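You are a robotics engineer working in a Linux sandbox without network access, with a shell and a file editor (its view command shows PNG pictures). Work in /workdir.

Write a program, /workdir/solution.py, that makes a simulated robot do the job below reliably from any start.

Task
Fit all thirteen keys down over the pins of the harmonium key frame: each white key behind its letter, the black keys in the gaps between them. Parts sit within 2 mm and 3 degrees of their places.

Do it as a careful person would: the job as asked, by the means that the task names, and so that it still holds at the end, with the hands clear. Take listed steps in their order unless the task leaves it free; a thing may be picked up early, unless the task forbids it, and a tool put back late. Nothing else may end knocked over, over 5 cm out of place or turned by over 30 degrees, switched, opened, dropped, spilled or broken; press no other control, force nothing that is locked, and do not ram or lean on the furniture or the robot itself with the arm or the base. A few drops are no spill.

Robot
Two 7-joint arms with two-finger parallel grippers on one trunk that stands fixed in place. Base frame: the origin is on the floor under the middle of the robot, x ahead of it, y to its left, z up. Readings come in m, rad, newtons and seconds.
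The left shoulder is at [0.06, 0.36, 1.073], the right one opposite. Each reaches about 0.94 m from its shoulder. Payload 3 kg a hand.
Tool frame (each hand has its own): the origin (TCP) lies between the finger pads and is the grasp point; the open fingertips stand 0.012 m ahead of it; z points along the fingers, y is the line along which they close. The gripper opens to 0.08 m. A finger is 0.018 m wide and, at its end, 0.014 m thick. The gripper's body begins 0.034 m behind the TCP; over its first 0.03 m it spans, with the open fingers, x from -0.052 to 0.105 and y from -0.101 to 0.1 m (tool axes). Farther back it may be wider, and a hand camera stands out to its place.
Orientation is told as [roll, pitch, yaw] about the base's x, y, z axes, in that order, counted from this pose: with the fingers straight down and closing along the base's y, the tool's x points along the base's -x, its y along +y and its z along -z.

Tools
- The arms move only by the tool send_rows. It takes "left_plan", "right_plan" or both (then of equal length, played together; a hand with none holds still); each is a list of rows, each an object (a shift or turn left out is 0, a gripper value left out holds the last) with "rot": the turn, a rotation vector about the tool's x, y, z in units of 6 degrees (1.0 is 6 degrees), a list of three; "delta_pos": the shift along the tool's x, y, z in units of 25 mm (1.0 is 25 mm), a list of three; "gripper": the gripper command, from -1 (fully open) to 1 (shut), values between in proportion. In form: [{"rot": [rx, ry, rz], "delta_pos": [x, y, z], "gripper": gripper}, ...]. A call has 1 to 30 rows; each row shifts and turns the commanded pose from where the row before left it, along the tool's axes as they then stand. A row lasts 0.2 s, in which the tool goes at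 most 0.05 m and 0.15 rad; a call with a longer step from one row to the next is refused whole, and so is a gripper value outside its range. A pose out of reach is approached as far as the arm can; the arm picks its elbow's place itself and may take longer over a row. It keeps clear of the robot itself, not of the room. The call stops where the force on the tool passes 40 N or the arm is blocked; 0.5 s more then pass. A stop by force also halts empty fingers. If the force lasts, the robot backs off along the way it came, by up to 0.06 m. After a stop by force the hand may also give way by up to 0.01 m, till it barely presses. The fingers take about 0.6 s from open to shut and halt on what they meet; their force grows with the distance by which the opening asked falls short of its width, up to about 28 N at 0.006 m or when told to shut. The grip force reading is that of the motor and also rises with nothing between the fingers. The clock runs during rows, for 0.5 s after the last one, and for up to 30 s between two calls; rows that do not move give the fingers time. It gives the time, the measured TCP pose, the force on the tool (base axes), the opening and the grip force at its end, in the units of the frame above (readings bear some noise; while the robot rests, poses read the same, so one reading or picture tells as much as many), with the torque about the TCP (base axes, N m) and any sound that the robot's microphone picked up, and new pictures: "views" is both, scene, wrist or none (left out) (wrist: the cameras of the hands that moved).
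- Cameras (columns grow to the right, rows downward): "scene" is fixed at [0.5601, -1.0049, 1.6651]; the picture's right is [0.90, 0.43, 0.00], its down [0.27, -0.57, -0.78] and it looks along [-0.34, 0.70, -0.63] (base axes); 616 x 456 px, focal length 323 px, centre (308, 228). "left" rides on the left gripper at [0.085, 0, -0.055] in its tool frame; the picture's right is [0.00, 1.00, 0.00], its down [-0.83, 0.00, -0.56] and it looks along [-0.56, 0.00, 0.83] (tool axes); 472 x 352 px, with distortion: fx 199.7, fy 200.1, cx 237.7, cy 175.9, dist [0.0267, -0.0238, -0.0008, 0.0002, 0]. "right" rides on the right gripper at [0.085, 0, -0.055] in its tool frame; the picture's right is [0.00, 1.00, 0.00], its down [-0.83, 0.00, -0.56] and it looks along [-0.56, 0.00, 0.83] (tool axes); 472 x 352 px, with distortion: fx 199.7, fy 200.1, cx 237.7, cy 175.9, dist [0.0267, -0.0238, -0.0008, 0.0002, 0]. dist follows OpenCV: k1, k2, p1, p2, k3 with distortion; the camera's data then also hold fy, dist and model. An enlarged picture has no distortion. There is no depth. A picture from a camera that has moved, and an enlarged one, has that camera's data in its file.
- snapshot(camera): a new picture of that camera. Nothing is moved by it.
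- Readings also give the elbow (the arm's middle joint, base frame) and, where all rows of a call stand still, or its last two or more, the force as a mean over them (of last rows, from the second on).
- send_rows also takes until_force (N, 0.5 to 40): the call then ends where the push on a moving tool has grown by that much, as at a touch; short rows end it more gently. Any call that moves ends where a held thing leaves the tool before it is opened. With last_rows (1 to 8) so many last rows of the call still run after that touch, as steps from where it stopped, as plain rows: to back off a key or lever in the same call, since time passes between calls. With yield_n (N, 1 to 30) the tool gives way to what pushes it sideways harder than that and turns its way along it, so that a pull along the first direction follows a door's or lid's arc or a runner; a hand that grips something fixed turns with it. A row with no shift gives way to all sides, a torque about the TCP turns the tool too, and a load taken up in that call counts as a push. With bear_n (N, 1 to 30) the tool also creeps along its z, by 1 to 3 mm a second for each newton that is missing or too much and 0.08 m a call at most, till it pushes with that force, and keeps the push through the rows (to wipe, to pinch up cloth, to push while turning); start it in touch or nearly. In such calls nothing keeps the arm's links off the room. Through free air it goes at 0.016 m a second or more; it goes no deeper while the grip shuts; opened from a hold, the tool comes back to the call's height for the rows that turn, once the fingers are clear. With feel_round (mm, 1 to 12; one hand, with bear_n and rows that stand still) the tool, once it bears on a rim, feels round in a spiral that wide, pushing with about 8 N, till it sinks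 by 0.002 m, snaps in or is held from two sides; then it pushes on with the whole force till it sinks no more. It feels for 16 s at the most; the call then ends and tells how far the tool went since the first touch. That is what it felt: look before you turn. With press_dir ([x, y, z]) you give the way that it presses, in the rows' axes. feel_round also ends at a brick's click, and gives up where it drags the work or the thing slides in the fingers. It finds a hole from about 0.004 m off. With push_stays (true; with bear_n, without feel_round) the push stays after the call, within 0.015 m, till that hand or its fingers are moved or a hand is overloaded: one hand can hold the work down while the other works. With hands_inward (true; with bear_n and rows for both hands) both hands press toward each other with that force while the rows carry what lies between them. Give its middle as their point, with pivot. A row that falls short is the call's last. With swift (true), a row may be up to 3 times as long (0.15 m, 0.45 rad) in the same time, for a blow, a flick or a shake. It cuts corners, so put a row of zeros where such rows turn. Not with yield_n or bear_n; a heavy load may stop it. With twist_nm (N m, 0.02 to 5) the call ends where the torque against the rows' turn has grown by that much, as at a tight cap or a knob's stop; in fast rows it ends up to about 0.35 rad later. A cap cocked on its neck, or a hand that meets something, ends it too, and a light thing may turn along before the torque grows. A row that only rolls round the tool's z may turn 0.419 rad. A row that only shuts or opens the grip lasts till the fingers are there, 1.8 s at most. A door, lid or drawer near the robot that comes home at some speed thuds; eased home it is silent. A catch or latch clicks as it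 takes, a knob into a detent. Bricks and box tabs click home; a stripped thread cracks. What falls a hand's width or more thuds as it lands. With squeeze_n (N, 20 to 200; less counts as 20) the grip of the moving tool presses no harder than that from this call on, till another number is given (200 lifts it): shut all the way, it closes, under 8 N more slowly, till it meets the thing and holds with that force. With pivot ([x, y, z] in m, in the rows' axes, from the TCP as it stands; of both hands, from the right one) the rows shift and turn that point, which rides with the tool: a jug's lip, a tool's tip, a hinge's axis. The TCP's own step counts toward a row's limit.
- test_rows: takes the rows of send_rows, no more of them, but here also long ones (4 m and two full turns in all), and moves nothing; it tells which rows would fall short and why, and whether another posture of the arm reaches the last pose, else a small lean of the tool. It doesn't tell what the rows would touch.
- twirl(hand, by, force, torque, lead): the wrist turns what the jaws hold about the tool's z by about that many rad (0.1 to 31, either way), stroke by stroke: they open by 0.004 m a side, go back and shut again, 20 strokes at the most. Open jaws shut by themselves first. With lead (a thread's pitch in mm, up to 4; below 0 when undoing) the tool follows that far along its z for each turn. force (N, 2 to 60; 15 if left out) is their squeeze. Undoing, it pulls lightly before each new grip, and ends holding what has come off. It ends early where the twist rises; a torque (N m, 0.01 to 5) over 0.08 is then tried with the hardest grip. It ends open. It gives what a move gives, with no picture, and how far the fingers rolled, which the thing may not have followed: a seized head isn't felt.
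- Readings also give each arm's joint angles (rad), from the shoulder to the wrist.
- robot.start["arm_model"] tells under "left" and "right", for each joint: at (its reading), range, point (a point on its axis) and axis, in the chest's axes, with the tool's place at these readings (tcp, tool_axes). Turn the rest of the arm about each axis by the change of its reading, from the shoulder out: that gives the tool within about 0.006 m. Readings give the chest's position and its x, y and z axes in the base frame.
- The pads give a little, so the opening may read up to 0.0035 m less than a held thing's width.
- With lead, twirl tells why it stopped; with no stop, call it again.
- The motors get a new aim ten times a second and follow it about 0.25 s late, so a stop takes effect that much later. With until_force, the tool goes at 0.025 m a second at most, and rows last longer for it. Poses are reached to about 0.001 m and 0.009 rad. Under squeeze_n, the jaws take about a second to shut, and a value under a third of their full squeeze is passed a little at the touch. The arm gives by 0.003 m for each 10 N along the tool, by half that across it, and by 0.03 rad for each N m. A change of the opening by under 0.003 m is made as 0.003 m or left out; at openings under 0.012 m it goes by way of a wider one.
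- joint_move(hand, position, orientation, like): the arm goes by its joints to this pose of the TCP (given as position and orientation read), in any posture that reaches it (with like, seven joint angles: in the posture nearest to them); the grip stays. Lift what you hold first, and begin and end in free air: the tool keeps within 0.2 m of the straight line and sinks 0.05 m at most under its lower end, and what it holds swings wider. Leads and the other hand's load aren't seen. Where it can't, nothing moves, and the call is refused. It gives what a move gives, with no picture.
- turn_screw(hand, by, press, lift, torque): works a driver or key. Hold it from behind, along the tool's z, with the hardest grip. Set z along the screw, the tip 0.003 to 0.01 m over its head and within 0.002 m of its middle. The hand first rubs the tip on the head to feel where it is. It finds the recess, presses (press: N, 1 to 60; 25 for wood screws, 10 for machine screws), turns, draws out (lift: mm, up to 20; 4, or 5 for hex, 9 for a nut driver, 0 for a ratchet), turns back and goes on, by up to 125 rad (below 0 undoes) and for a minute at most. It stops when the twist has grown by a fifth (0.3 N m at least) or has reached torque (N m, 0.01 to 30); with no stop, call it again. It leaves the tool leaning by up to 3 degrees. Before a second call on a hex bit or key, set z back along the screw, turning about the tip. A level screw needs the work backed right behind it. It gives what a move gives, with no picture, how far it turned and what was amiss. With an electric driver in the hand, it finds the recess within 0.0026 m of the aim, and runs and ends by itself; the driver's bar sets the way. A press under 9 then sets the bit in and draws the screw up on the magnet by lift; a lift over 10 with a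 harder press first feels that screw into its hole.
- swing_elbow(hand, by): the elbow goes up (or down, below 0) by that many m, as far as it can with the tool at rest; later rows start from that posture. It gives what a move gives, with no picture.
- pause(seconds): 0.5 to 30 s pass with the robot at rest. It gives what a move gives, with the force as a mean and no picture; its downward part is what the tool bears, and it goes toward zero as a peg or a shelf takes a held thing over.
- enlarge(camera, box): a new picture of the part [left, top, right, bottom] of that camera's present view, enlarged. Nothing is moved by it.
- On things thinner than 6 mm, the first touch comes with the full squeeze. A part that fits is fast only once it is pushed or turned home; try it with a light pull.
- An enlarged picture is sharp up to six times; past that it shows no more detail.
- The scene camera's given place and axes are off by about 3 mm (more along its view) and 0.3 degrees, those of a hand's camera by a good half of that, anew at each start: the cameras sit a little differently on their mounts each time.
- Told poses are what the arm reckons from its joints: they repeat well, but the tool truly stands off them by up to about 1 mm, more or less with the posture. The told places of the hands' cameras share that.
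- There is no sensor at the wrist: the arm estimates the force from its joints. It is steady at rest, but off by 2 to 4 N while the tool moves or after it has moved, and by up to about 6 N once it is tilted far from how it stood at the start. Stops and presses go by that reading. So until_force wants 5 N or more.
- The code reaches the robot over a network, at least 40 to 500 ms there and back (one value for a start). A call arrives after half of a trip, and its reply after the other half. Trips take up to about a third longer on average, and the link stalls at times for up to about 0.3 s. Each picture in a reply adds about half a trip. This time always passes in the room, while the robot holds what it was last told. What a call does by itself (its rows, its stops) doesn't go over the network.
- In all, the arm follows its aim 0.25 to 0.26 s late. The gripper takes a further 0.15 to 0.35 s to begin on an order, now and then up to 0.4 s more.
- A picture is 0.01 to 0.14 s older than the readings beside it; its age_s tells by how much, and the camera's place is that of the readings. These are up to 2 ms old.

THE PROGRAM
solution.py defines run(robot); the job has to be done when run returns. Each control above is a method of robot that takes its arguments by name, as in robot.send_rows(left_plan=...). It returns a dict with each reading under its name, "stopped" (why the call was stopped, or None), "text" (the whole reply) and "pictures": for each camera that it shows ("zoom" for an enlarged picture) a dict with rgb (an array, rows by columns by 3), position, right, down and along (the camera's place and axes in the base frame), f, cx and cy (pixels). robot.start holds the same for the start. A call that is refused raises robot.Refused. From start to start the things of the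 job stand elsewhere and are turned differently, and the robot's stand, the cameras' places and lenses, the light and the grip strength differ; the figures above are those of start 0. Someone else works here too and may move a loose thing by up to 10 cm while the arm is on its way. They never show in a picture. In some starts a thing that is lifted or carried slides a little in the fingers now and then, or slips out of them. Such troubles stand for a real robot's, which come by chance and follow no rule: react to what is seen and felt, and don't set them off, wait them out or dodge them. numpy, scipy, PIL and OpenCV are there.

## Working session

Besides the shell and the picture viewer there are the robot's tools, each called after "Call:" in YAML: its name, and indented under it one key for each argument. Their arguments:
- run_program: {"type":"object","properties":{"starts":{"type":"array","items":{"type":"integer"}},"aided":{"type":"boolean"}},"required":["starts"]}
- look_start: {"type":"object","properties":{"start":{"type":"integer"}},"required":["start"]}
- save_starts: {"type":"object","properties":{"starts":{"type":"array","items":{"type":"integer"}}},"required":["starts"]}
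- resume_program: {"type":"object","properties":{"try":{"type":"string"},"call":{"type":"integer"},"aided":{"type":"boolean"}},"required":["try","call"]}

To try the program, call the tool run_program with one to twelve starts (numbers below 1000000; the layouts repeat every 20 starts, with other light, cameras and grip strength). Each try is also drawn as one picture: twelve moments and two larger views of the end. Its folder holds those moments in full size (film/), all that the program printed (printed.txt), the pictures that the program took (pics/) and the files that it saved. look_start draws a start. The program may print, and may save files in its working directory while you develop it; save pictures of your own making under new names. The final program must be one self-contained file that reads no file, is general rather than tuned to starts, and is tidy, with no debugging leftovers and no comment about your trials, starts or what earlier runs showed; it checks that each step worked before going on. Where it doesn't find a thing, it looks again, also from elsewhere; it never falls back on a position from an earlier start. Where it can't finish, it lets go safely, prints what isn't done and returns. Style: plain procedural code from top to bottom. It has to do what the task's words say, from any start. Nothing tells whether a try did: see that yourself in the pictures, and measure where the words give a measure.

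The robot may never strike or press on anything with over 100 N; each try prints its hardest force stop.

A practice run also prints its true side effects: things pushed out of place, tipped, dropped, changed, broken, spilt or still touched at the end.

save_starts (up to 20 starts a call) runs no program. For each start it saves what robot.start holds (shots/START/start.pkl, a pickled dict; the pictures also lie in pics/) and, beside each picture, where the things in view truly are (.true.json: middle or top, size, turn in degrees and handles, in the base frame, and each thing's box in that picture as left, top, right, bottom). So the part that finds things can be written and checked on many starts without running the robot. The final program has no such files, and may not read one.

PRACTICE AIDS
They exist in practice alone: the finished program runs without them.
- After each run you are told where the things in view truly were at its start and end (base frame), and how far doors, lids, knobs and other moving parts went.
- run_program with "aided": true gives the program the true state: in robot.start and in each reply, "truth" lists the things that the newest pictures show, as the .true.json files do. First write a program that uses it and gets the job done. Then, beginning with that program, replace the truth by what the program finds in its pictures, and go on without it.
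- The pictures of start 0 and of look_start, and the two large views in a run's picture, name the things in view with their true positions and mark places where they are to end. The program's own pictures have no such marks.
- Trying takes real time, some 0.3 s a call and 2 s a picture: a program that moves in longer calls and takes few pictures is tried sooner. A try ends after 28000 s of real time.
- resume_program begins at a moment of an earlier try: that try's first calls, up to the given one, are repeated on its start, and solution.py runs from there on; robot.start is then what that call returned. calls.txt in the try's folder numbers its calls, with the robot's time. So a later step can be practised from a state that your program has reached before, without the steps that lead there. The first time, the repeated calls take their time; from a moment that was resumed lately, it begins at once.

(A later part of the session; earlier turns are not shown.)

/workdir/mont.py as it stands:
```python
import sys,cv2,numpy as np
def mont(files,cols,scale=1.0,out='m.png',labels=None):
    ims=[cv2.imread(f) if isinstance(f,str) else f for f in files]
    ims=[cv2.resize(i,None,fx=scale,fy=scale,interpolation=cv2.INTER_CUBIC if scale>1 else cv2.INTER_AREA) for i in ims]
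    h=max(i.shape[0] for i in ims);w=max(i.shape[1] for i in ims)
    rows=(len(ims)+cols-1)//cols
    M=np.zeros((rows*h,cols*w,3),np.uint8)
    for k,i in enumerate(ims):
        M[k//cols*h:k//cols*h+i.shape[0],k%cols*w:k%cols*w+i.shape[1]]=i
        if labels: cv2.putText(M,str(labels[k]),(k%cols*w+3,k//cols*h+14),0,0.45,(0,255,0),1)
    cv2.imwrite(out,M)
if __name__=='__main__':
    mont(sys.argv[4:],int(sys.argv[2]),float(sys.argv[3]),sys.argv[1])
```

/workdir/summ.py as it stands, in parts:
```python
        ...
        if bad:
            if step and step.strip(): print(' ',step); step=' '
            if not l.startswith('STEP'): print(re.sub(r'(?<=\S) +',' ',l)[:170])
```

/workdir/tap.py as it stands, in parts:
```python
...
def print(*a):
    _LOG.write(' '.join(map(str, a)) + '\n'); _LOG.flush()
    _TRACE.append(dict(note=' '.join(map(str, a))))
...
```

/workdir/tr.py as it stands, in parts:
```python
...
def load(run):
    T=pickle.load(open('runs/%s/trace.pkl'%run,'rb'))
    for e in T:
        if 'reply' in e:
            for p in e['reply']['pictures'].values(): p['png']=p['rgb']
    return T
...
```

```bash
cd /workdir && python3 summ.py 011
```

```text
== 011_start102 60 steps Not fitted: low C, D, E, F, G, high C, C#, D#, F#, G#, A#
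  pads left [ 0.47 -0.97 1.04] 0.75
  STEP B B right right t 90.1
    plan x 82 gap 0.8 margin 8
  STEP high C high C left right t 58.7
    plan x 90 gap -1.0 margin 8
  STEP black None left left t 152.4
  STEP high C high C left right t 173.2
  STEP high C high C left right t 193.6
  STEP high C high C left right t 213.8
  STEP high C high C left right t 234.2
  STEP high C high C left right t 255.3
      short left stopped in row 8 (left hand): the force on the tool changed by as much [-0.6 -0.1 -0.9 -0. 1.3 -1.5] [0.0, 1.4, 2.5]
  STEP high C high C left right t 279.2
  STEP high C high C left right t 299.7
  STEP high C high C left right t 320.3
  STEP high C high C left right t 340.6
  STEP high C high C left right t 361.0
  STEP high C high C left right t 381.6
  STEP high C high C left right t 402.3
  STEP high C high C left right t 422.7
  STEP high C high C left right t 443.3
  STEP high C high C left right t 463.8
  STEP high C high C left right t 484.2
  STEP high C high C left right t 504.3
  STEP high C high C left right t 525.3
  STEP high C high C left right t 545.6
  STEP high C high C left right t 565.6
  STEP high C high C left right t 586.3
  STEP high C high C left right t 607.0
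  STEP high C high C left right t 627.3
  STEP high C high C left right t 647.7
  STEP high C high C left right t 668.0
  STEP high C high C left right t 688.3
  STEP high C high C left right t 708.6
  STEP high C high C left right t 729.0
  STEP high C high C left right t 749.1
  STEP high C high C left right t 769.3
  STEP high C high C left right t 789.5
  STEP high C high C left right t 810.0
  STEP high C high C left right t 830.4
  STEP high C high C left right t 851.0
  STEP high C high C left right t 871.4
  STEP high C high C left right t 891.8
  STEP high C high C left right t 912.7
  STEP high C high C left right t 933.4
  STEP high C high C left right t 954.0
  STEP high C high C left right t 974.5
  STEP high C high C left right t 995.0
  STEP high C high C left right t 1015.6
  STEP high C high C left right t 1036.2
  STEP high C high C left right t 1056.7
  STEP high C high C left right t 1077.3
  STEP high C high C left right t 1097.9
  STEP high C high C left right t 1118.6
  STEP high C high C left right t 1138.9
  STEP high C high C left right t 1159.6
  STEP high C high C left right t 1179.8
  STEP high C high C left right t 1200.7
  STEP high C high C left right t 1221.3
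  STEP high C high C left right t 1241.9
  STEP high C high C left right t 1262.2
  STEP high C high C left right t 1282.9
  STEP high C high C left right t 1303.1
== 011_start103 60 steps Not fitted: low C, C#, D#, F#, G#, A#
  STEP low C low C right left t 211.2
      short right stopped in row 8 (right hand): the force on the tool changed by as muc [-0.3 -0.1 0.2 0. 1.9 -3.2] [-2.8, -0.9, 0.0]
  STEP low C low C right left t 238.9
  STEP low C low C right left t 261.1
  STEP low C low C right left t 283.4
  STEP low C low C right left t 305.6
  STEP low C low C right left t 328.0
  STEP low C low C right left t 349.9
  STEP low C low C right left t 372.1
  STEP low C low C right left t 394.1
  STEP low C low C right left t 416.4
  STEP low C low C right left t 438.7
  STEP low C low C right left t 461.5
  STEP low C low C right left t 483.8
  STEP low C low C right left t 506.0
  STEP low C low C right left t 528.0
  STEP low C low C right left t 549.9
  STEP low C low C right left t 572.0
  STEP low C low C right left t 594.1
    held [-0.3 0.1 3.4 -0. 3.4 0. ] [0.81, 0.97] 0.0121
  STEP low C low C right left t 616.0
  STEP low C low C right left t 638.5
  STEP low C low C right left t 660.5
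  STEP low C low C right left t 683.0
      short right stopped in row 8 (right hand): the force on the tool changed by as muc [-0.3 0.7 -0.6 4. 0.1 -2.8] [-1.5, 0.3, 3.1]
  STEP low C low C right left t 707.8
  STEP low C low C right left t 729.9
  STEP low C low C right left t 751.8
  STEP low C low C right left t 773.8
  STEP low C low C right left t 795.7
  STEP low C low C right left t 817.9
  STEP low C low C right left t 840.0
  STEP low C low C right left t 861.6
  STEP low C low C right left t 883.4
  STEP low C low C right left t 905.6
  STEP low C low C right left t 927.7
  STEP low C low C right left t 950.0
  STEP low C low C right left t 972.0
  STEP low C low C right left t 994.1
  STEP low C low C right left t 1016.5
  STEP low C low C right left t 1038.6
  STEP low C low C right left t 1060.8
  STEP low C low C right left t 1082.7
  STEP low C low C right left t 1104.7
  STEP low C low C right left t 1127.1
  STEP low C low C right left t 1149.4
  STEP low C low C right left t 1171.3
  STEP low C low C right left t 1193.2
      short right stopped in row 6 (right hand): the held thing left the tool; the comma [ 0.6 -0. 0.1 0. -3.2 -1.8] [0.9, 0.7, -0.3]
  SLIPPED OUT [ 0.615 -0.194 0.9 ]
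  spotted low C [ 0.628 -0.163 0.812] -9 0.0 0.99
  STEP black None right right t 1210.1
  STEP low C low C left left t 1353.6
      short left stopped in row 12 (left hand): the force on the tool passed its limit [ 23.6 9.2 -99.9 550.7 -63.5 65.3] [2.4, -0.4, -0.9]
  STEP low C low C left left t 1384.1
      short left stopped in row 12 (left hand): the force on the tool passed its limit [ 20.8 6.1 -94. 584.5 -23.9 24.1] [2.2, 0.3, -0.3]
  STEP low C low C left left t 1412.2
      short left stopped in row 13 (left hand): the force on the tool passed its limit [ 14.1 11.9 -75.2 453.7 -29.7 10. ] [2.1, 1.0, -0.7]
  STEP low C low C left left t 1440.5
      short left stopped in row 15 (left hand): the force on the tool passed its limit [ 4.2 9.5 -29.5 163.8 -13.5 4.2] [2.5, 0.9, -0.9]
  STEP low C low C left left t 1469.7
      short left stopped in row 15 (left hand): the force on the tool passed its limit [ 5.3 7. -32.7 205.8 -9.7 3. ] [1.0, 3.3, -1.3]
  STEP low C low C left left t 1499.2
      short left stopped in row 15 (left hand): the force on the tool passed its limit [ 2.5 10.2 -26.5 151.8 -9.9 1.8] [4.2, -0.3, 1.3]
    held [-0. -0.2 2.8 0. 1.8 0. ] [0.94, 0.94] 0.0189
  STEP low C low C left left t 1528.3
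      short left stopped in row 14 (left hand): the force on the tool passed its limit [ 6.2 7.9 -32.4 205.8 -12.9 3.4] [4.0, 0.9, 2.0]
== 011_start104 18 steps All thirteen keys are fitted.
  STEP high C high C left left t 241.2
      short left stopped in row 6 (left hand): the held thing left the tool; the comman [-0.3 -0.3 -0.2 -0.8 1.6 -2.7] [0.6, 2.0, -0.4]
  SLIPPED OUT [0.707 0.244 0.899]
  spotted high C [0.694 0.244 0.81 ] 0 1.0 0.97
  STEP D D right right t 172.0
    held [-0.6 -0.1 0.8 0. -4.7 0. ] [0.57, 0.45] 0.0141
  BAD GRIP 0.0141
  STEP D D right right t 313.6
    held [ 0.1 -0.1 0.3 0. -3.8 0. ] [0.65, 0.47] 0.0141
  STEP black A# right right t 387.7
      short right stopped in row 6 (right hand): the held thing left the tool; the comma [ 0.6 0.5 -0.3 2.5 -1.4 0.1] [0.5, 0.5, -0.3]
  SLIPPED OUT [ 0.651 -0.203 0.911]
  spotted black [ 0.657 -0.203 0.816] 0 1.0 0.98
  STEP black D# left left t 426.5
      short left stopped in row 4 (left hand): the held thing left the tool; the comman [ 0.4 -0.9 17.3 3.2 2.1 -3.3] [3.0, 1.4, -2.3]
  SLIPPED OUT [0.676 0.393 0.894]
  spotted black [0.687 0.394 0.816] -2 1.0 0.98
  STEP black D# left left t 501.9
    held sharp [ 0.1 0. 3.8 0.9 -2.7 -1.4] [0.79, 0.99] 0.0101
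  STEP black G# right right t 484.7
      short right stopped in row 4 (right hand): the held thing left the tool; the comma [ 0.3 -0.4 11.4 1.6 -3.6 1.4] [-0.5, -1.3, -1.7]
  SLIPPED OUT [ 0.68 -0.352 0.899]
  spotted black [ 0.693 -0.352 0.816] -1 1.0 0.98
  STEP black G# right right t 592.6
    held [ 0. -0.1 -0.1 -0. 6.8 -0. ] [0.66, 0.58] 0.0106
== 011_start108 60 steps Not fitted: low C, D, E, F, A, B, C#, D#, F#, G#, A#
  STEP low C low C right right t 40.4
      short right None [-1.920e+01 3.070e+01 3.000e-01 -1.100e+00 -3.000e-01 -6.005e+02] [1.3, -0.4, -0.1]
      short right None [-2.4600e+01 1.2630e+02 -9.9900e+01 -4.1000e+00 -1.8000e+00 2.5087e+03] [0.2, 0.3, -0.9]
      short right stopped in row 8 (right hand): the force on the tool changed by as muc [-0.2 -0.2 -0.9 -2.1 1.4 -0.3] [1.3, 0.6, 1.5]
  STEP B B right right t 102.1
    plan x 82 gap -0.2 margin 8
      short right None [ -13. 92.9 -49. 4.8 -4.6 -763. ] [0.1, 0.2, 0.3]
      short right None [ -53.3 275.3 -99.7 -15.2 -7.3 2325.2] [1.2, -0.7, -0.1]
  STEP B B right right t 184.6
      short right None [-2.14e+01 8.98e+01 -3.00e-01 1.00e+00 1.30e+00 -7.61e+02] [0.9, -0.8, 0.3]
      short right None [ -45.8 279.4 -99.9 -2.5 0. 2319.4] [2.8, -0.5, -0.3]
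  STEP A A right right t 218.4
      short right None [-3.50e+00 4.98e+01 -4.90e+01 -7.00e-01 -4.20e+00 -8.05e+02] [2.5, -0.1, 0.3]
    held sharp [ 0.5 -0. 1. 0.1 -86. -0.2] [0.54, 0.95] 0.0121
      short right None [ 7.6 145. -99.3 -89.5 -44.9 2274.4] [1.2, -0.2, -0.3]
  STEP D D right right t 251.5
    held [-0.2 0. 0.2 -0. -1.1 0. ] [0.69, 0.62] 0.0139
      short right None [ -8.9 62.7 -49.3 0.7 -2.5 -582. ] [0.3, 0.5, -0.3]
      short right None [-3.4200e+01 2.6370e+02 -9.9200e+01 2.4000e+00 7.0000e-01 2.5001e+03] [0.7, -0.4, 0.7]
  STEP G G left left t 151.3
    plan x 82 gap 0.0 margin 8
  STEP F F left left t 327.7
      short left stopped in row 6 (left hand): the held thing left the tool; the comman [-0.1 0.1 0.3 3.8 -2.1 -0.8] [2.9, -0.9, -3.1]
  SLIPPED OUT [0.686 0.43 0.899]
  spotted F [0.878 0.409 0.811] -90 -0.0 0.8
  STEP A A right right t 289.7
      short right None [-1.140e+01 4.990e+01 4.000e-01 -2.000e+00 -2.800e+00 -7.976e+02] [0.6, 0.1, 0.6]
      short right None [-2.2000e+01 1.4440e+02 -1.0010e+02 -6.0000e-01 -4.2000e+00 2.2813e+03] [1.0, -0.4, -0.9]
      short right stopped in row 2 (right hand): the force on the tool changed by as muc [ 0.4 -2.5 -28.7 -2. 0.2 3.3] [1.6, -1.2, 0.9]
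      short right stopped in row 3 (right hand): the force on the tool changed by as muc [ 0.5 -1.2 -29.1 -0. 0.2 -3.7] [0.8, -1.0, 0.5]
  STEP E E left left t 364.4
    frame left [ 8.1 -8.3 -2.4 -0.1 -0. -61.4] 0.11 0.44
  STEP A A right right t 485.9
    confirm A [-5. 3. 1.3 -0. -0.4 27.7] -0.36 1.3
  spotted A [ 0.629 -0.233 0.808] 4 -0.0 1.0
  STEP black None right right t 509.9
  STEP A A right right t 536.6
      short right stopped in row 2 (right hand): the force on the tool changed by as muc [ 1.8 -0.6 -29.9 3.7 -0.7 0.9] [2.3, -0.7, 0.0]
      short right stopped in row 3 (right hand): the force on the tool changed by as muc [ 2.1 -0.6 -30.3 3.6 -0.6 2.9] [3.0, -0.9, 1.5]
  STEP A A right right t 548.3
      short right stopped in row 2 (right hand): the force on the tool changed by as muc [ 0.9 0.5 -30.1 -5.7 4.8 1.8] [2.5, -0.5, 0.2]
      short right stopped in row 3 (right hand): the force on the tool changed by as muc [ 1. 0.4 -30.2 -4.7 4.8 1.8] [1.7, -1.8, 1.4]
  STEP A A right right t 558.3
      short right stopped in row 2 (right hand): the force on the tool changed by as muc [ 1.5 -0.4 -30.4 1.2 -5. -3.2] [0.0, -0.9, 1.1]
      short right stopped in row 2 (right hand): the force on the tool changed by as muc [ 1.2 -0.3 -30.4 1.2 -5. -3.2] [0.5, 1.2, 2.2]
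  STEP B B right right t 568.2
      short right None [ -21.1 90. -49. 6.1 -1.3 -757.6] [0.1, -0.2, -1.2]
      short right None [ -45.3 278.4 -99.5 5.4 7.1 2320.1] [1.4, 0.0, -0.6]
  STEP low C low C right right t 600.7
      short right None [ -9.9 31.2 -49. 1.3 3.5 -583.6] [1.0, 0.7, -0.7]
      short right None [-3.1800e+01 1.2090e+02 -9.9800e+01 -1.4200e+01 -1.1000e+00 2.4958e+03] [0.7, -0.6, -0.3]
  STEP D D right right t 633.8
    frame right [ 8.1 -8.1 -2.5 -0.1 0. -14.1] 0.16 0.44
      short right None [-1.178e+02 3.034e+02 -5.000e-01 5.000e-01 -3.200e+00 1.852e+03] [2.4, -0.3, 0.3]
      short left None [ 4.7 1.1 -1.1 23.4 -22.6 38.3] [-15.3, 13.0, -2.5]
      short right None [-121.4 299.5 -37.2 44.8 2.4 1899.1] [16.6, -3.0, -9.1]
      short left None [ 1.1 113.3 -5.3 49.2 -46.7 11.1] [-19.1, 21.0, 3.6]
      short right None [-125.1 290.8 -38.1 27.4 25.3 1933.9] [20.7, -22.3, -6.9]
      short left None [ 2.1 -3.6 -5.2 -50.5 54.4 -15.6] [0.5, -0.5, -1.1]
      short right None [ -93.8 236.2 -72.3 -4.4 -18.2 1421.9] [0.6, 0.1, -1.2]
      short right None [ -91.8 235.7 -72.5 -5.1 -17.4 1423.9] [1.5, -0.7, -1.3]
      short right None [ -90.5 235.4 -72.9 -5.2 -17.4 1421.9] [0.6, -0.9, 0.4]
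      short right None [ -89. 234.5 -72.6 -5.2 -17.3 1412.9] [0.4, -0.6, 0.2]
      short right None [ -88. 234. -72.5 -5.2 -17.3 1412.9] [0.6, -0.5, 0.6]
      short right None [ -86.6 233.9 -73.5 -5.2 -17.4 1414.9] [0.3, -0.4, 0.1]
      short left None [ -2.2 60.1 -1. 55.9 -7.5 -17.8] [-2.1, 15.2, 0.0]
      short right None [ -87.5 228.5 -73.3 -24.2 16.6 1414. ] [3.6, -14.1, 1.2]
      short left None [ -1.8 -3.1 -12.8 -54.1 11.5 17.3] [1.8, 2.5, -0.7]
      short right None [ -85.1 232.6 -73.9 -4.2 -13.5 1407.9] [1.5, -0.3, -1.0]
      short right None [ 83.7 226.3 -276.5 -5.3 -14.9 1406.8] [2.4, -0.4, 0.8]
      short right None [ 83.2 226.4 -295.9 -2.8 -12. 1406.8] [1.6, -0.8, 0.3]
      short right None [ 93.8 220.7 -310.5 3. 11.4 1389.8] [0.9, 0.0, -1.4]
      short right None [ 148.7 206.1 -261.7 91.5 17.5 1329.4] [1.3, 0.1, 0.0]
  STEP E E left left t 718.8
      short right None [ -16.9 204.3 -70.7 77.8 13.9 1281.5] [1.6, -0.3, 0.5]
    frame left [ 7.7 -7.3 -1.1 0.1 -0. -58.1] 0.13 0.44
      short right None [ 257.4 -190.3 -70.8 80.8 13.5 1281.5] [0.0, 0.0, 0.1]
      short right None [ 112.5 -241.7 -71.9 80.8 13.1 1273.5] [0.8, -0.7, 0.8]
      short right None [ 112.6 -90.7 -72. 85.1 16.2 1269.5] [0.6, -1.0, 0.5]
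      short right None [ 112.2 -384.9 -72.4 86.4 13.9 1258.6] [2.4, -0.3, -0.1]
      short right None [ 112.5 64.8 -73.3 85.1 15.7 1258.6] [2.5, 0.1, 0.4]
      short right None [ 212.2 -233.8 -73.4 84.3 15.1 1260.5] [0.4, -0.1, 0.5]
      short right None [ 212.2 -82.1 -73.3 86.4 13.6 1250.6] [1.0, 0.0, 0.3]
      short right None [ 212.3 67.9 -73.3 86.4 13.6 1250.6] [1.0, -0.1, 0.5]
      short right None [ 12.3 -230.8 -74.4 86.4 13.7 1252.6] [2.2, 1.0, 0.6]
      short right None [ 13.5 -79.2 -74.3 94.3 14.9 1241.7] [1.3, 0.9, -1.4]
      short right None [ 13.9 -372.9 -74.8 93.6 15.1 1227.7] [0.9, 1.3, 0.3]
      short right None [ 14.6 76.4 -75.8 93.6 15.1 1227.7] [0.4, 0.7, -0.3]
    held [-0.2 -0. 3. 0. -1.1 -0. ] [0.77, 0.93] 0.0121
  STEP F F left left t 812.3
      short right None [ -14.6 226.2 -75.7 93.6 15.1 1227.7] [1.4, 0.0, 0.2]
      short left None [ -14.9 -27.4 -104. 3.1 3.7 -161.9] [1.5, 1.0, -0.1]
  STEP A A right right t 814.0
      short left None [-398. -42.8 60.8 -3.5 4.1 1405. ] [2.3, 1.0, -1.3]
      short right None [ 164.5 20.2 -261. 63.7 -19.3 1301.3] [1.0, 0.4, -0.1]
  STEP B B right right t 822.8
      short left None [-396.8 -42.7 49.7 -9.7 -5.4 1405. ] [0.7, -0.5, -0.2]
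      short right None [ 123.7 141. -264.7 93.6 15.1 1227.7] [1.1, 0.3, -0.3]
  STEP low C low C right right t 826.5
      short left None [-395.2 -42.8 40.6 -8.9 -4.7 1404. ] [1.2, 0.7, -0.3]
      short right None [ 153.9 75.7 -264.7 93.6 15.1 1227.7] [-0.3, -0.4, -1.6]
  STEP D D right right t 829.7
      short left None [-393.8 -43.5 31.5 -9.7 -5.4 1405. ] [3.0, 1.1, 0.0]
      short right None [ 154.1 220.4 -263.6 93. 15.7 1222.7] [2.4, 1.3, 0.1]
  STEP E E left left t 831.5
      short right None [ -12.7 225.3 -75.5 93. 15.7 1222.7] [2.0, -0.1, 0.5]
    frame left [ 7.8 -7.4 -1.3 -0.2 -0. -61. ] 0.12 0.44
      short right None [ 261.9 -168.9 -76.2 100.3 18.3 1222.8] [1.7, -0.2, -0.6]
      short right None [ 116.9 -220.8 -76.7 101.2 18.4 1213.8] [1.5, -0.2, -0.3]
      short right None [ 116.7 -69.2 -76.7 101.2 18.4 1213.8] [1.1, 0.0, -1.1]
      short right None [ 116.9 -364.8 -77.6 101.2 18. 1205.8] [0.3, -0.7, 1.1]
      short right None [ 117.1 85. -78.4 100.3 16.9 1196.8] [1.8, -0.9, 0.7]
      short right None [ 217.1 -213.5 -78.8 100.3 16.9 1196.8] [1.0, -0.8, 0.4]
      short right None [ 216.8 -62. -78.4 100.3 16.9 1196.8] [0.4, -0.4, 0.1]
      short right None [ 216.8 87.9 -78.4 100.3 16.9 1196.8] [0.3, -0.5, 0.0]
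      short right None [ 17.5 -211. -79.1 100.3 16.5 1187.8] [0.7, 0.1, 1.4]
      short right None [ 18. -59. -79.7 100.3 16.5 1187.8] [0.5, -0.7, 0.9]
      short right None [ 18.6 -353.6 -80.1 106.7 17.5 1173.9] [0.8, -0.6, -0.4]
      short right None [ 20.2 96.2 -80.8 106.7 17.5 1173.9] [1.0, 0.8, 0.4]
  STEP F F left left t 904.6
      short right None [ -9.2 245.4 -80.3 104.9 16.3 1173.9] [1.4, -0.4, 0.6]
      short left None [ -14.3 -26.9 -103.9 2.9 1.7 -160.9] [0.6, 3.7, -2.0]
  STEP A A right right t 906.3
      short left None [-398.8 -42.2 60.2 -4.1 -3.5 1407. ] [0.4, 0.8, -1.0]
      short right None [ 168.2 39.6 -265.3 77.2 -18. 1240.7] [1.8, -0.6, 0.2]
  STEP B B right right t 914.9
      short left None [-397.1 -43. 50.1 -4.1 -3.5 1407. ] [2.1, 0.6, 0.0]
      short right None [ 128.8 159.9 -269.1 105.8 16.5 1166.9] [1.7, 0.7, 1.5]
  STEP low C low C right right t 918.3
      short left None [-395.8 -43.3 40.4 -6.8 -7.2 1407. ] [1.5, 0.0, -0.1]
      short right None [ 158.8 94.8 -269.1 105.8 16.5 1166.9] [1.6, 0.1, 0.2]
  STEP D D right right t 921.4
      short left None [-393.7 -43.1 31.6 -8.5 -10.1 1406. ] [1.3, -0.1, -0.2]
      short right None [ 159.8 238.9 -269.4 105.8 16.5 1166.9] [2.1, 0.3, 0.8]
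  STEP E E left left t 923.2
      short right None [ -7.7 244.1 -80.5 114. 19.3 1165. ] [1.5, 1.0, -0.3]
      short left None [-1.000e-01 -2.330e+01 4.000e-01 -4.000e-01 -1.700e+00 -1.986e+02] [2.6, 1.5, -1.7]
      short left stopped in row 8 (left hand): the force on the tool changed by as much [-0.2 0.6 -0.5 3.9 -2. 1.9] [1.5, 0.9, -1.7]
  STEP F F left left t 969.7
      short right None [ -6.6 243.5 -80.5 114. 19.3 1165. ] [1.4, 0.6, 0.6]
      short left None [ -13.4 -26.3 -104.2 -1.8 5.1 -156.9] [0.6, 0.6, -1.4]
  STEP A A right right t 971.4
      short left None [-400.5 -41.1 71.1 -5.2 2.7 1409. ] [1.5, 0.4, -0.3]
      short right None [ 171. 38. -265.3 85.5 -15. 1239. ] [1.7, 0.5, 0.9]
  STEP B B right right t 979.8
      short left None [-398.2 -41.1 53.4 -13. -8.2 1408. ] [0.5, 1.2, -0.5]
      short right None [ 132.2 157.8 -269.2 114. 19.3 1165. ] [2.0, 0.0, -0.3]
  STEP low C low C right right t 983.4
      short left None [-396.9 -42.3 43.3 -13. -8.2 1410. ] [1.1, -0.2, 0.2]
      short right None [ 162.1 92.8 -269.2 114. 18.8 1157. ] [2.0, 0.9, -0.9]
  STEP D D right right t 986.5
      short left None [-395.2 -42.6 33.9 -13. -8.2 1410. ] [1.5, 0.6, -0.8]
      short right None [ 162.1 237.5 -269.2 114. 18.8 1157. ] [0.0, 0.1, 0.3]
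  STEP E E left left t 988.2
      short right None [ -4.6 242. -80.3 114. 18.9 1158. ] [1.5, 0.0, 0.5]
      short left None [ 2.000e-01 -2.520e+01 -4.760e+01 6.000e-01 -1.200e+00 -2.166e+02] [1.6, 1.4, -2.2]
  STEP F F left left t 1031.3
      short right None [ -3.8 241.3 -81.4 122.8 20.7 1156.1] [0.9, -0.2, 0.0]
      short left None [ -15.1 -26.2 -104.3 2. 2.8 -158.9] [3.1, 1.7, -2.7]
  STEP A A right right t 1033.0
      short left None [-398.9 -44.3 60.7 -8.9 -4.7 1412. ] [0.6, 2.5, -2.3]
      short right None [ 173.9 35.9 -266. 94.5 -13.3 1230.3] [1.0, 0.1, 0.4]
  STEP B B right right t 1041.2
      short left None [-397.8 -43.7 49.7 -8.9 -4.7 1410. ] [3.1, 1.4, -1.4]
      short right None [ 134.1 155.9 -270. 122.8 20.7 1156.1] [0.3, 0.3, 0.8]
  STEP low C low C right right t 1044.6
      short left None [-395.8 -43.7 40.1 -9.9 -8.5 1412. ] [1.0, 0.8, -1.3]
      short right None [ 164.5 90.4 -269.9 122.8 20.7 1156.1] [0.0, -0.4, 0.1]
  STEP D D right right t 1047.7
      short left None [-394.7 -44.4 31.6 -13. -8.2 1410. ] [0.2, 0.4, -1.2]
      short right None [ 164.5 235.4 -269. 122.8 20.7 1156.1] [1.9, 0.3, 0.3]
  STEP E E left left t 1049.5
      short right None [ -2.1 239.8 -81.2 122.8 20.2 1148.2] [0.5, 0.3, -0.5]
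      short left None [-1.000e+00 -2.560e+01 -4.970e+01 4.000e-01 -1.000e-01 -2.056e+02] [1.9, -0.2, -1.9]
  STEP F F left left t 1092.4
      short right None [-8.0000e-01 2.3960e+02 -8.1300e+01 1.2280e+02 2.0200e+01 1.1482e+03] [0.2, 1.1, 0.0]
      short left None [ -13.7 -26.9 -103. -4.6 -4.7 -153.9] [0.0, 0.6, -0.4]
  STEP A A right right t 1094.1
      short left None [-4.002e+02 -4.170e+01 7.180e+01 -6.000e-01 -7.700e+00 1.414e+03] [0.7, 0.9, -2.2]
      short right None [ 177.1 34.4 -265.9 94.6 -13.9 1222.3] [1.1, -0.4, 0.4]
  STEP B B right right t 1102.0
      short left None [-3.980e+02 -4.170e+01 5.290e+01 -6.000e-01 -7.700e+00 1.412e+03] [-0.8, 1.5, 0.8]
      short right None [ 137.2 154. -270. 122.8 20.2 1148.2] [0.7, 0.5, 0.5]
  STEP low C low C right right t 1105.7
      short left None [-396.5 -41.6 43.4 -11.6 -9.9 1412. ] [2.5, 1.5, 0.3]
      short right None [ 167.2 89. -270. 132. 23.6 1147.3] [1.3, 0.1, 1.3]
  STEP D D right right t 1109.1
      short left None [-394.8 -42.5 34.4 -8.5 -20.2 1413.9] [1.0, 0.8, -1.7]
      short right None [ 167.2 233.7 -270. 132. 23.6 1147.3] [0.7, 1.0, 0.0]
  STEP E E left left t 1111.1
      short right None [ 2.0000e-01 2.3850e+02 -8.0900e+01 1.3190e+02 2.2900e+01 1.1373e+03] [0.9, -0.1, -0.9]
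      short left None [ -1.7 -23.5 -0.4 -4. -1.4 -190.6] [1.2, 0.8, -0.9]
  STEP F F left left t 1154.8
      short right None [ 1.7 238.3 -82. 131.9 23. 1139.3] [0.6, 0.4, 1.4]
      short left None [ -13.5 -26.9 -103.9 -0.2 -0. -166.9] [-0.2, 2.6, -1.8]
  STEP A A right right t 1156.5
      short left None [-398.4 -42. 60.3 -1.9 -4.5 1403. ] [0.6, 1.4, -1.6]
      short right None [ 179.9 33. -266.4 103.9 -10.8 1213.6] [0.7, 1.5, -0.2]
  STEP B B right right t 1164.9
      short left None [-396.8 -41.7 49.4 -4.4 -6.6 1403. ] [1.2, 1.4, -0.6]
      short right None [ 139.8 152.2 -270.7 131.9 23. 1139.3] [1.0, -0.1, 0.3]
  STEP low C low C right right t 1168.3
      short left None [-395.2 -41.7 40.8 -5.4 -8.8 1403. ] [0.2, 2.2, -0.8]
      short right None [ 169.8 87.3 -270.7 131.9 23. 1139.3] [0.9, -0.6, 0.2]
  STEP D D right right t 1171.5
      short left None [-393.7 -42.4 31. -6.9 -8.7 1405. ] [0.0, 1.4, -2.4]
      short right None [ 170. 231.9 -270.3 131.9 23. 1139.3] [1.1, 0.4, -0.3]
  STEP E E left left t 1173.2
      short right None [ 3.5 236.3 -81.7 131.9 23. 1139.3] [0.2, 0.6, -0.7]
      short left None [ -1.4 -22.4 0.3 -2.8 1.4 -185.6] [0.7, 2.5, -1.9]
  STEP F F left left t 1217.7
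      short right None [ 4.2 236. -82.7 141.6 24.7 1128.5] [2.2, -0.1, -0.9]
      short left None [ -14.9 -25.9 -105.2 -2.9 4.2 -149.8] [-0.3, 1.9, -1.4]
  STEP A A right right t 1219.4
      short left None [-400.8 -42.8 69. -4.1 -3.5 1412. ] [2.1, 1.1, -1.5]
      short right None [ 182.3 31.2 -266.9 113.8 -8.7 1205. ] [0.6, -0.5, -0.3]
  STEP B B right right t 1227.6
      short left None [-399.4 -43.2 56.9 -6. -8. 1414. ] [1.0, 0.7, 0.1]
      short right None [ 142.1 150.4 -271.3 141.6 24.8 1130.5] [-0.1, 0.5, -0.2]
  STEP low C low C right right t 1231.1
      short left None [-397.7 -41.8 47. -8.5 -10.1 1412. ] [1.6, 0.5, -1.8]
      short right None [ 172.1 85.4 -271.3 141.6 24.8 1130.5] [1.2, -0.3, -0.4]
  STEP D D right right t 1235.3
      short left None [-395.9 -42.8 37.1 -11.8 -13. 1413. ] [0.5, 1.2, 0.9]
      short right None [ 173.1 229.6 -270.9 139.3 24.6 1130.4] [0.8, 0.2, 0.6]
      short right None [ 5.9 234.8 -82.2 139.3 24.6 1130.4] [2.5, 0.4, -0.6]
      short left None [-394.9 -42.6 28.6 -13.5 -14.4 1411.9] [0.3, 0.6, 0.0]
== 011_start109 14 steps All thirteen keys are fitted.
  pads left [-0.12 -0.25 1.85] 0.73
  STEP D D right right t 143.4
    held [-0.5 -0.2 0.2 0. -6.7 -0. ] [0.68, 0.48] 0.014
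  STEP high C high C left right t 209.1
  STEP black A# right right t 333.6
    held [-2.8 -0.1 1.3 0. 2. -0. ] [0.76, 0.8] 0.0109
  CAUGHT
== 011_start17 13 steps All thirteen keys are fitted.
  STEP black F# left left t 466.7
  CAUGHT
```

```bash
cd /workdir && python3 - <<'EOF'
s=open('summ.py').read()
s=s.replace("step=''\n","step=''; out=[]\n",1).replace("print(' ',step); step=' '","out.append('  '+step); step=' '").replace("print(re.sub(r'(?<=\\S) +',' ',l)[:170])","out.append(re.sub(r'(?<=\\S) +',' ',l).replace('stopped in ','').replace('the force on the tool','F')[:140])")
s+="    print('\\n'.join(out[:22])+(' ...%d more'%(len(out)-22) if len(out)>22 else '')) if out else None\n"
open('summ.py','w').write(s)
EOF
cat > t11.py <<'EOF'
from dev import *
import sys
T=load(sys.argv[1]); i0=[i for i,e in enumerate(T) if sys.argv[2] in e.get('note','')][int(sys.argv[3])]
for i in range(i0,i0+int(sys.argv[4])):
    e=T[i]
    if 'note' in e: print(i,e['note'][:110])
    elif e['call']=='send_rows':
        h='left' if 'left_plan' in e['kw'] else 'right'; r=e['reply']
        print(i,h[0],len(e['kw'][h+'_plan']),np.array(r[h+'_position']).round(3).tolist(),np.array(r[h+'_orientation']).round(2).tolist(),np.array(r[h+'_joint angles']), r['text'][:200] if len(sys.argv)>5 else '')
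EOF
python3 t11.py 011_start108 "STEP low C" 0 24; python3 t11.py 011_start103 "STEP low C" 1 20 | grep -v held; python3 - <<'EOF'
import pickle
T=pickle.load(open('/workdir/runs/011_start108/trace.pkl','rb'))
print(T[0]['reply']['arm_model']['right']['range'],T[0]['reply']['arm_model']['right']['axis'][6], T[0]['reply']['arm_model']['right']['point'][0])
i=[i for i,e in enumerate(T) if 'short right None' in e.get('note','')][0]; print(T[i-1]['reply']['text'][:700]); print(T[i-2]['reply']['text'][:400])
EOF
```

```text
34 STEP low C low C right right t 40.4
35 l 11 [0.45, 0.449, 1.073] [0.0, 0.0, 0.0] [ 0.   -0.46 -0.21  2.53 -0.11  1.07 -0.14] 
36 r 14 [0.568, -0.307, 0.884] [-0.0, 0.0, 0.02] [ 0.15  0.2  -0.04  2.36  0.01  0.58  0.08] 
37     confirm low C [ 0.8  0.6  0.8 -0.1  5.1 -0.4] 0.99 0.5
38     plan x 82 gap 5.4 margin 8
39 r 3 [0.568, -0.308, 0.855] [0.0, 0.0, 0.02] [ 0.14  0.27 -0.04  2.36  0.03  0.52  0.07] 
40 r 8 [0.568, -0.308, 0.824] [0.0, 0.01, 0.02] [ 0.14  0.34 -0.03  2.35  0.03  0.45  0.06] 
41 r 5 [0.568, -0.308, 0.824] [0.0, 0.01, 0.02] [ 0.14  0.34 -0.03  2.35  0.03  0.45  0.06] 
42     held  [ 0.  -0.1 -0.4  0.  -1.2  0. ] [0.99, 0.99] 0.0124
43 r 6 [0.568, -0.308, 0.9] [0.0, 0.0, 0.02] [ 0.14  0.17 -0.04  2.35  0.02  0.63  0.07] 
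44     held  [ 0.  -0.  -0.2 -0.  -0.7  0. ] [0.89, 0.89] 0.0124
45 r 30 [0.642, -0.177, 0.969] [0.0, 0.0, -2.48] [ 1.45  1.43 -1.7   1.84  1.4   1.65  2.07] 
46 r 5 [0.643, -0.176, 0.896] [0.0, 0.0, -2.48] [ 1.46  1.44 -1.55  1.88  1.45  1.51  2.06] 
47       short right None [-1.920e+01  3.070e+01  3.000e-01 -1.100e+00 -3.000e-01 -6.005e+02] [1.3, -0.4, -0.1]
51     held sharp [-0.2  0.1  0.2 -0.1  1.3  0.6] [0.9, 0.9] 0.0124
52 r 30 [0.642, -0.178, 0.969] [0.0, 0.0, -2.51] [ 1.39  1.68 -1.86  1.84  1.6   1.88  2.08] 
53 r 10 [0.642, -0.178, 0.969] [0.0, 0.0, -2.51] [ 1.39  1.68 -1.86  1.84  1.6   1.87  2.08] 
54       short right None [-2.4600e+01  1.2630e+02 -9.9900e+01 -4.1000e+00 -1.8000e+00  2.5087e+03] [0.2, 0.3, -0
56     held  [ 0.3 -0.1 -0.   0.  -0.   0. ] [0.92, 0.92] 0.0124
57 r 19 [0.618, -0.304, 0.849] [0.0, 0.0, 0.0] [ 1.36  1.37 -1.44  2.07  1.45  1.36 -0.69] 
188 STEP low C low C right left t 238.9
189 r 8 [0.65, -0.184, 0.885] [0.0, 0.0, 0.01] [ 0.3   0.44 -0.01  1.97  0.01  0.73  0.27] 
190     confirm low C [-0.9 -0.4  0.3 -0.1  6.9 -0.2] 1.0 -0.5
191     plan x 82 gap 7.0 margin 8
192 r 3 [0.65, -0.184, 0.854] [0.0, 0.01, 0.01] [ 0.3   0.5  -0.01  1.97  0.01  0.68  0.27] 
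193 r 8 [0.65, -0.184, 0.824] [0.0, 0.01, 0.01] [ 0.29  0.56 -0.01  1.96  0.01  0.63  0.27] 
194 r 5 [0.65, -0.184, 0.824] [0.0, 0.01, 0.01] [ 0.29  0.56 -0.01  1.96  0.01  0.63  0.27] 
196 r 6 [0.649, -0.184, 0.899] [0.0, 0.01, 0.01] [ 0.29  0.42 -0.01  1.96  0.01  0.77  0.27] 
198 r 8 [0.65, -0.184, 0.869] [0.0, 0.0, 0.0] [ 0.3   0.47 -0.01  1.97  0.01  0.7   0.28] 
200 r 2 [0.649, -0.184, 0.849] [-0.0, 0.01, 0.01] [ 0.29  0.51 -0.01  1.97  0.01  0.67  0.27] 
201 r 8 [0.649, -0.184, 0.824] [0.0, 0.0, 0.01] [ 0.29  0.56 -0.    1.96  0.01  0.62  0.27] 
202 r 5 [0.649, -0.184, 0.824] [0.0, 0.0, 0.01] [ 0.29  0.56 -0.    1.96  0.01  0.62  0.27] 
203 r 3 [0.649, -0.184, 0.874] [0.0, 0.0, 0.01] [ 0.29  0.46 -0.    1.97  0.    0.71  0.28] 
204 STEP low C low C right left t 261.1
205 r 8 [0.649, -0.184, 0.884] [0.0, 0.0, 0.01] [ 0.29  0.44 -0.    1.97  0.    0.74  0.28] 
206     confirm low C [-1.  -0.4  0.5 -0.1  6.3  0.7] 1.0 -0.6
207     plan x 82 gap 6.9 margin 8
[[-2.86234, 2.86234], [-1.72788, 1.72788], [-2.86234, 2.86234], [0.10472, 3.03687], [-2.86234, 2.86234], [-0.57596, 3.12414], [-3.64774, 2.07694]] [-0.0002, -0.0003, -1.0] [0.06, -0.36, 0.0]
time: 79.7
left_position: [0.4499, 0.4493, 1.0725]
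left_orientation: [0.0, 0.0, 0.0]
left_ft_force: [0.3, -0.8, -1.4]
left_mean force: [0.39, -0.63, -1.4]
left_ft_torque: [0.12, 0.1, -0.06]
left_width: 0.08
left_grip_force: 0.1
left_joint angles: [0.0, -0.463, -0.209, 2.527, -0.106, 1.07, -0.138]
left_elbow: [-0.0091, 0.377, 1.3921]
right_position: [0.6429, -0.1764, 0.8957]
right_orientation: [0.002, 0.001, -2.482]
right_ft_force: [1.3, -0.4, -0.1]
right_mean force: [1.38, -0.08, 0.13]
right_ft_torque: [0.14, 0.02, 0.0]
right_width: 0.0124
right_grip_force: 29.9
right_joint angles: [1.456, 1.436, -1.555, 1.88, 1.449, 1.511, 2.061]
right_elbow: [0.1779, -0.058, 1.1141]
right joints allow a tu
time: 77.2
left_position: [0.4499, 0.4493, 1.0725]
left_orientation: [0.0, 0.0, 0.0]
left_ft_force: [1.3, -0.8, -1.2]
left_ft_torque: [0.19, 0.07, -0.03]
left_width: 0.08
left_grip_force: 0.0
left_joint angles: [0.0, -0.463, -0.209, 2.527, -0.106, 1.07, -0.138]
left_elbow: [-0.0091, 0.377, 1.3921]
right_position: [0.6425, -0.1772, 0.969]
right_orientation: [0.002, 0.001, -2.482]
right_ft_force: [1
```

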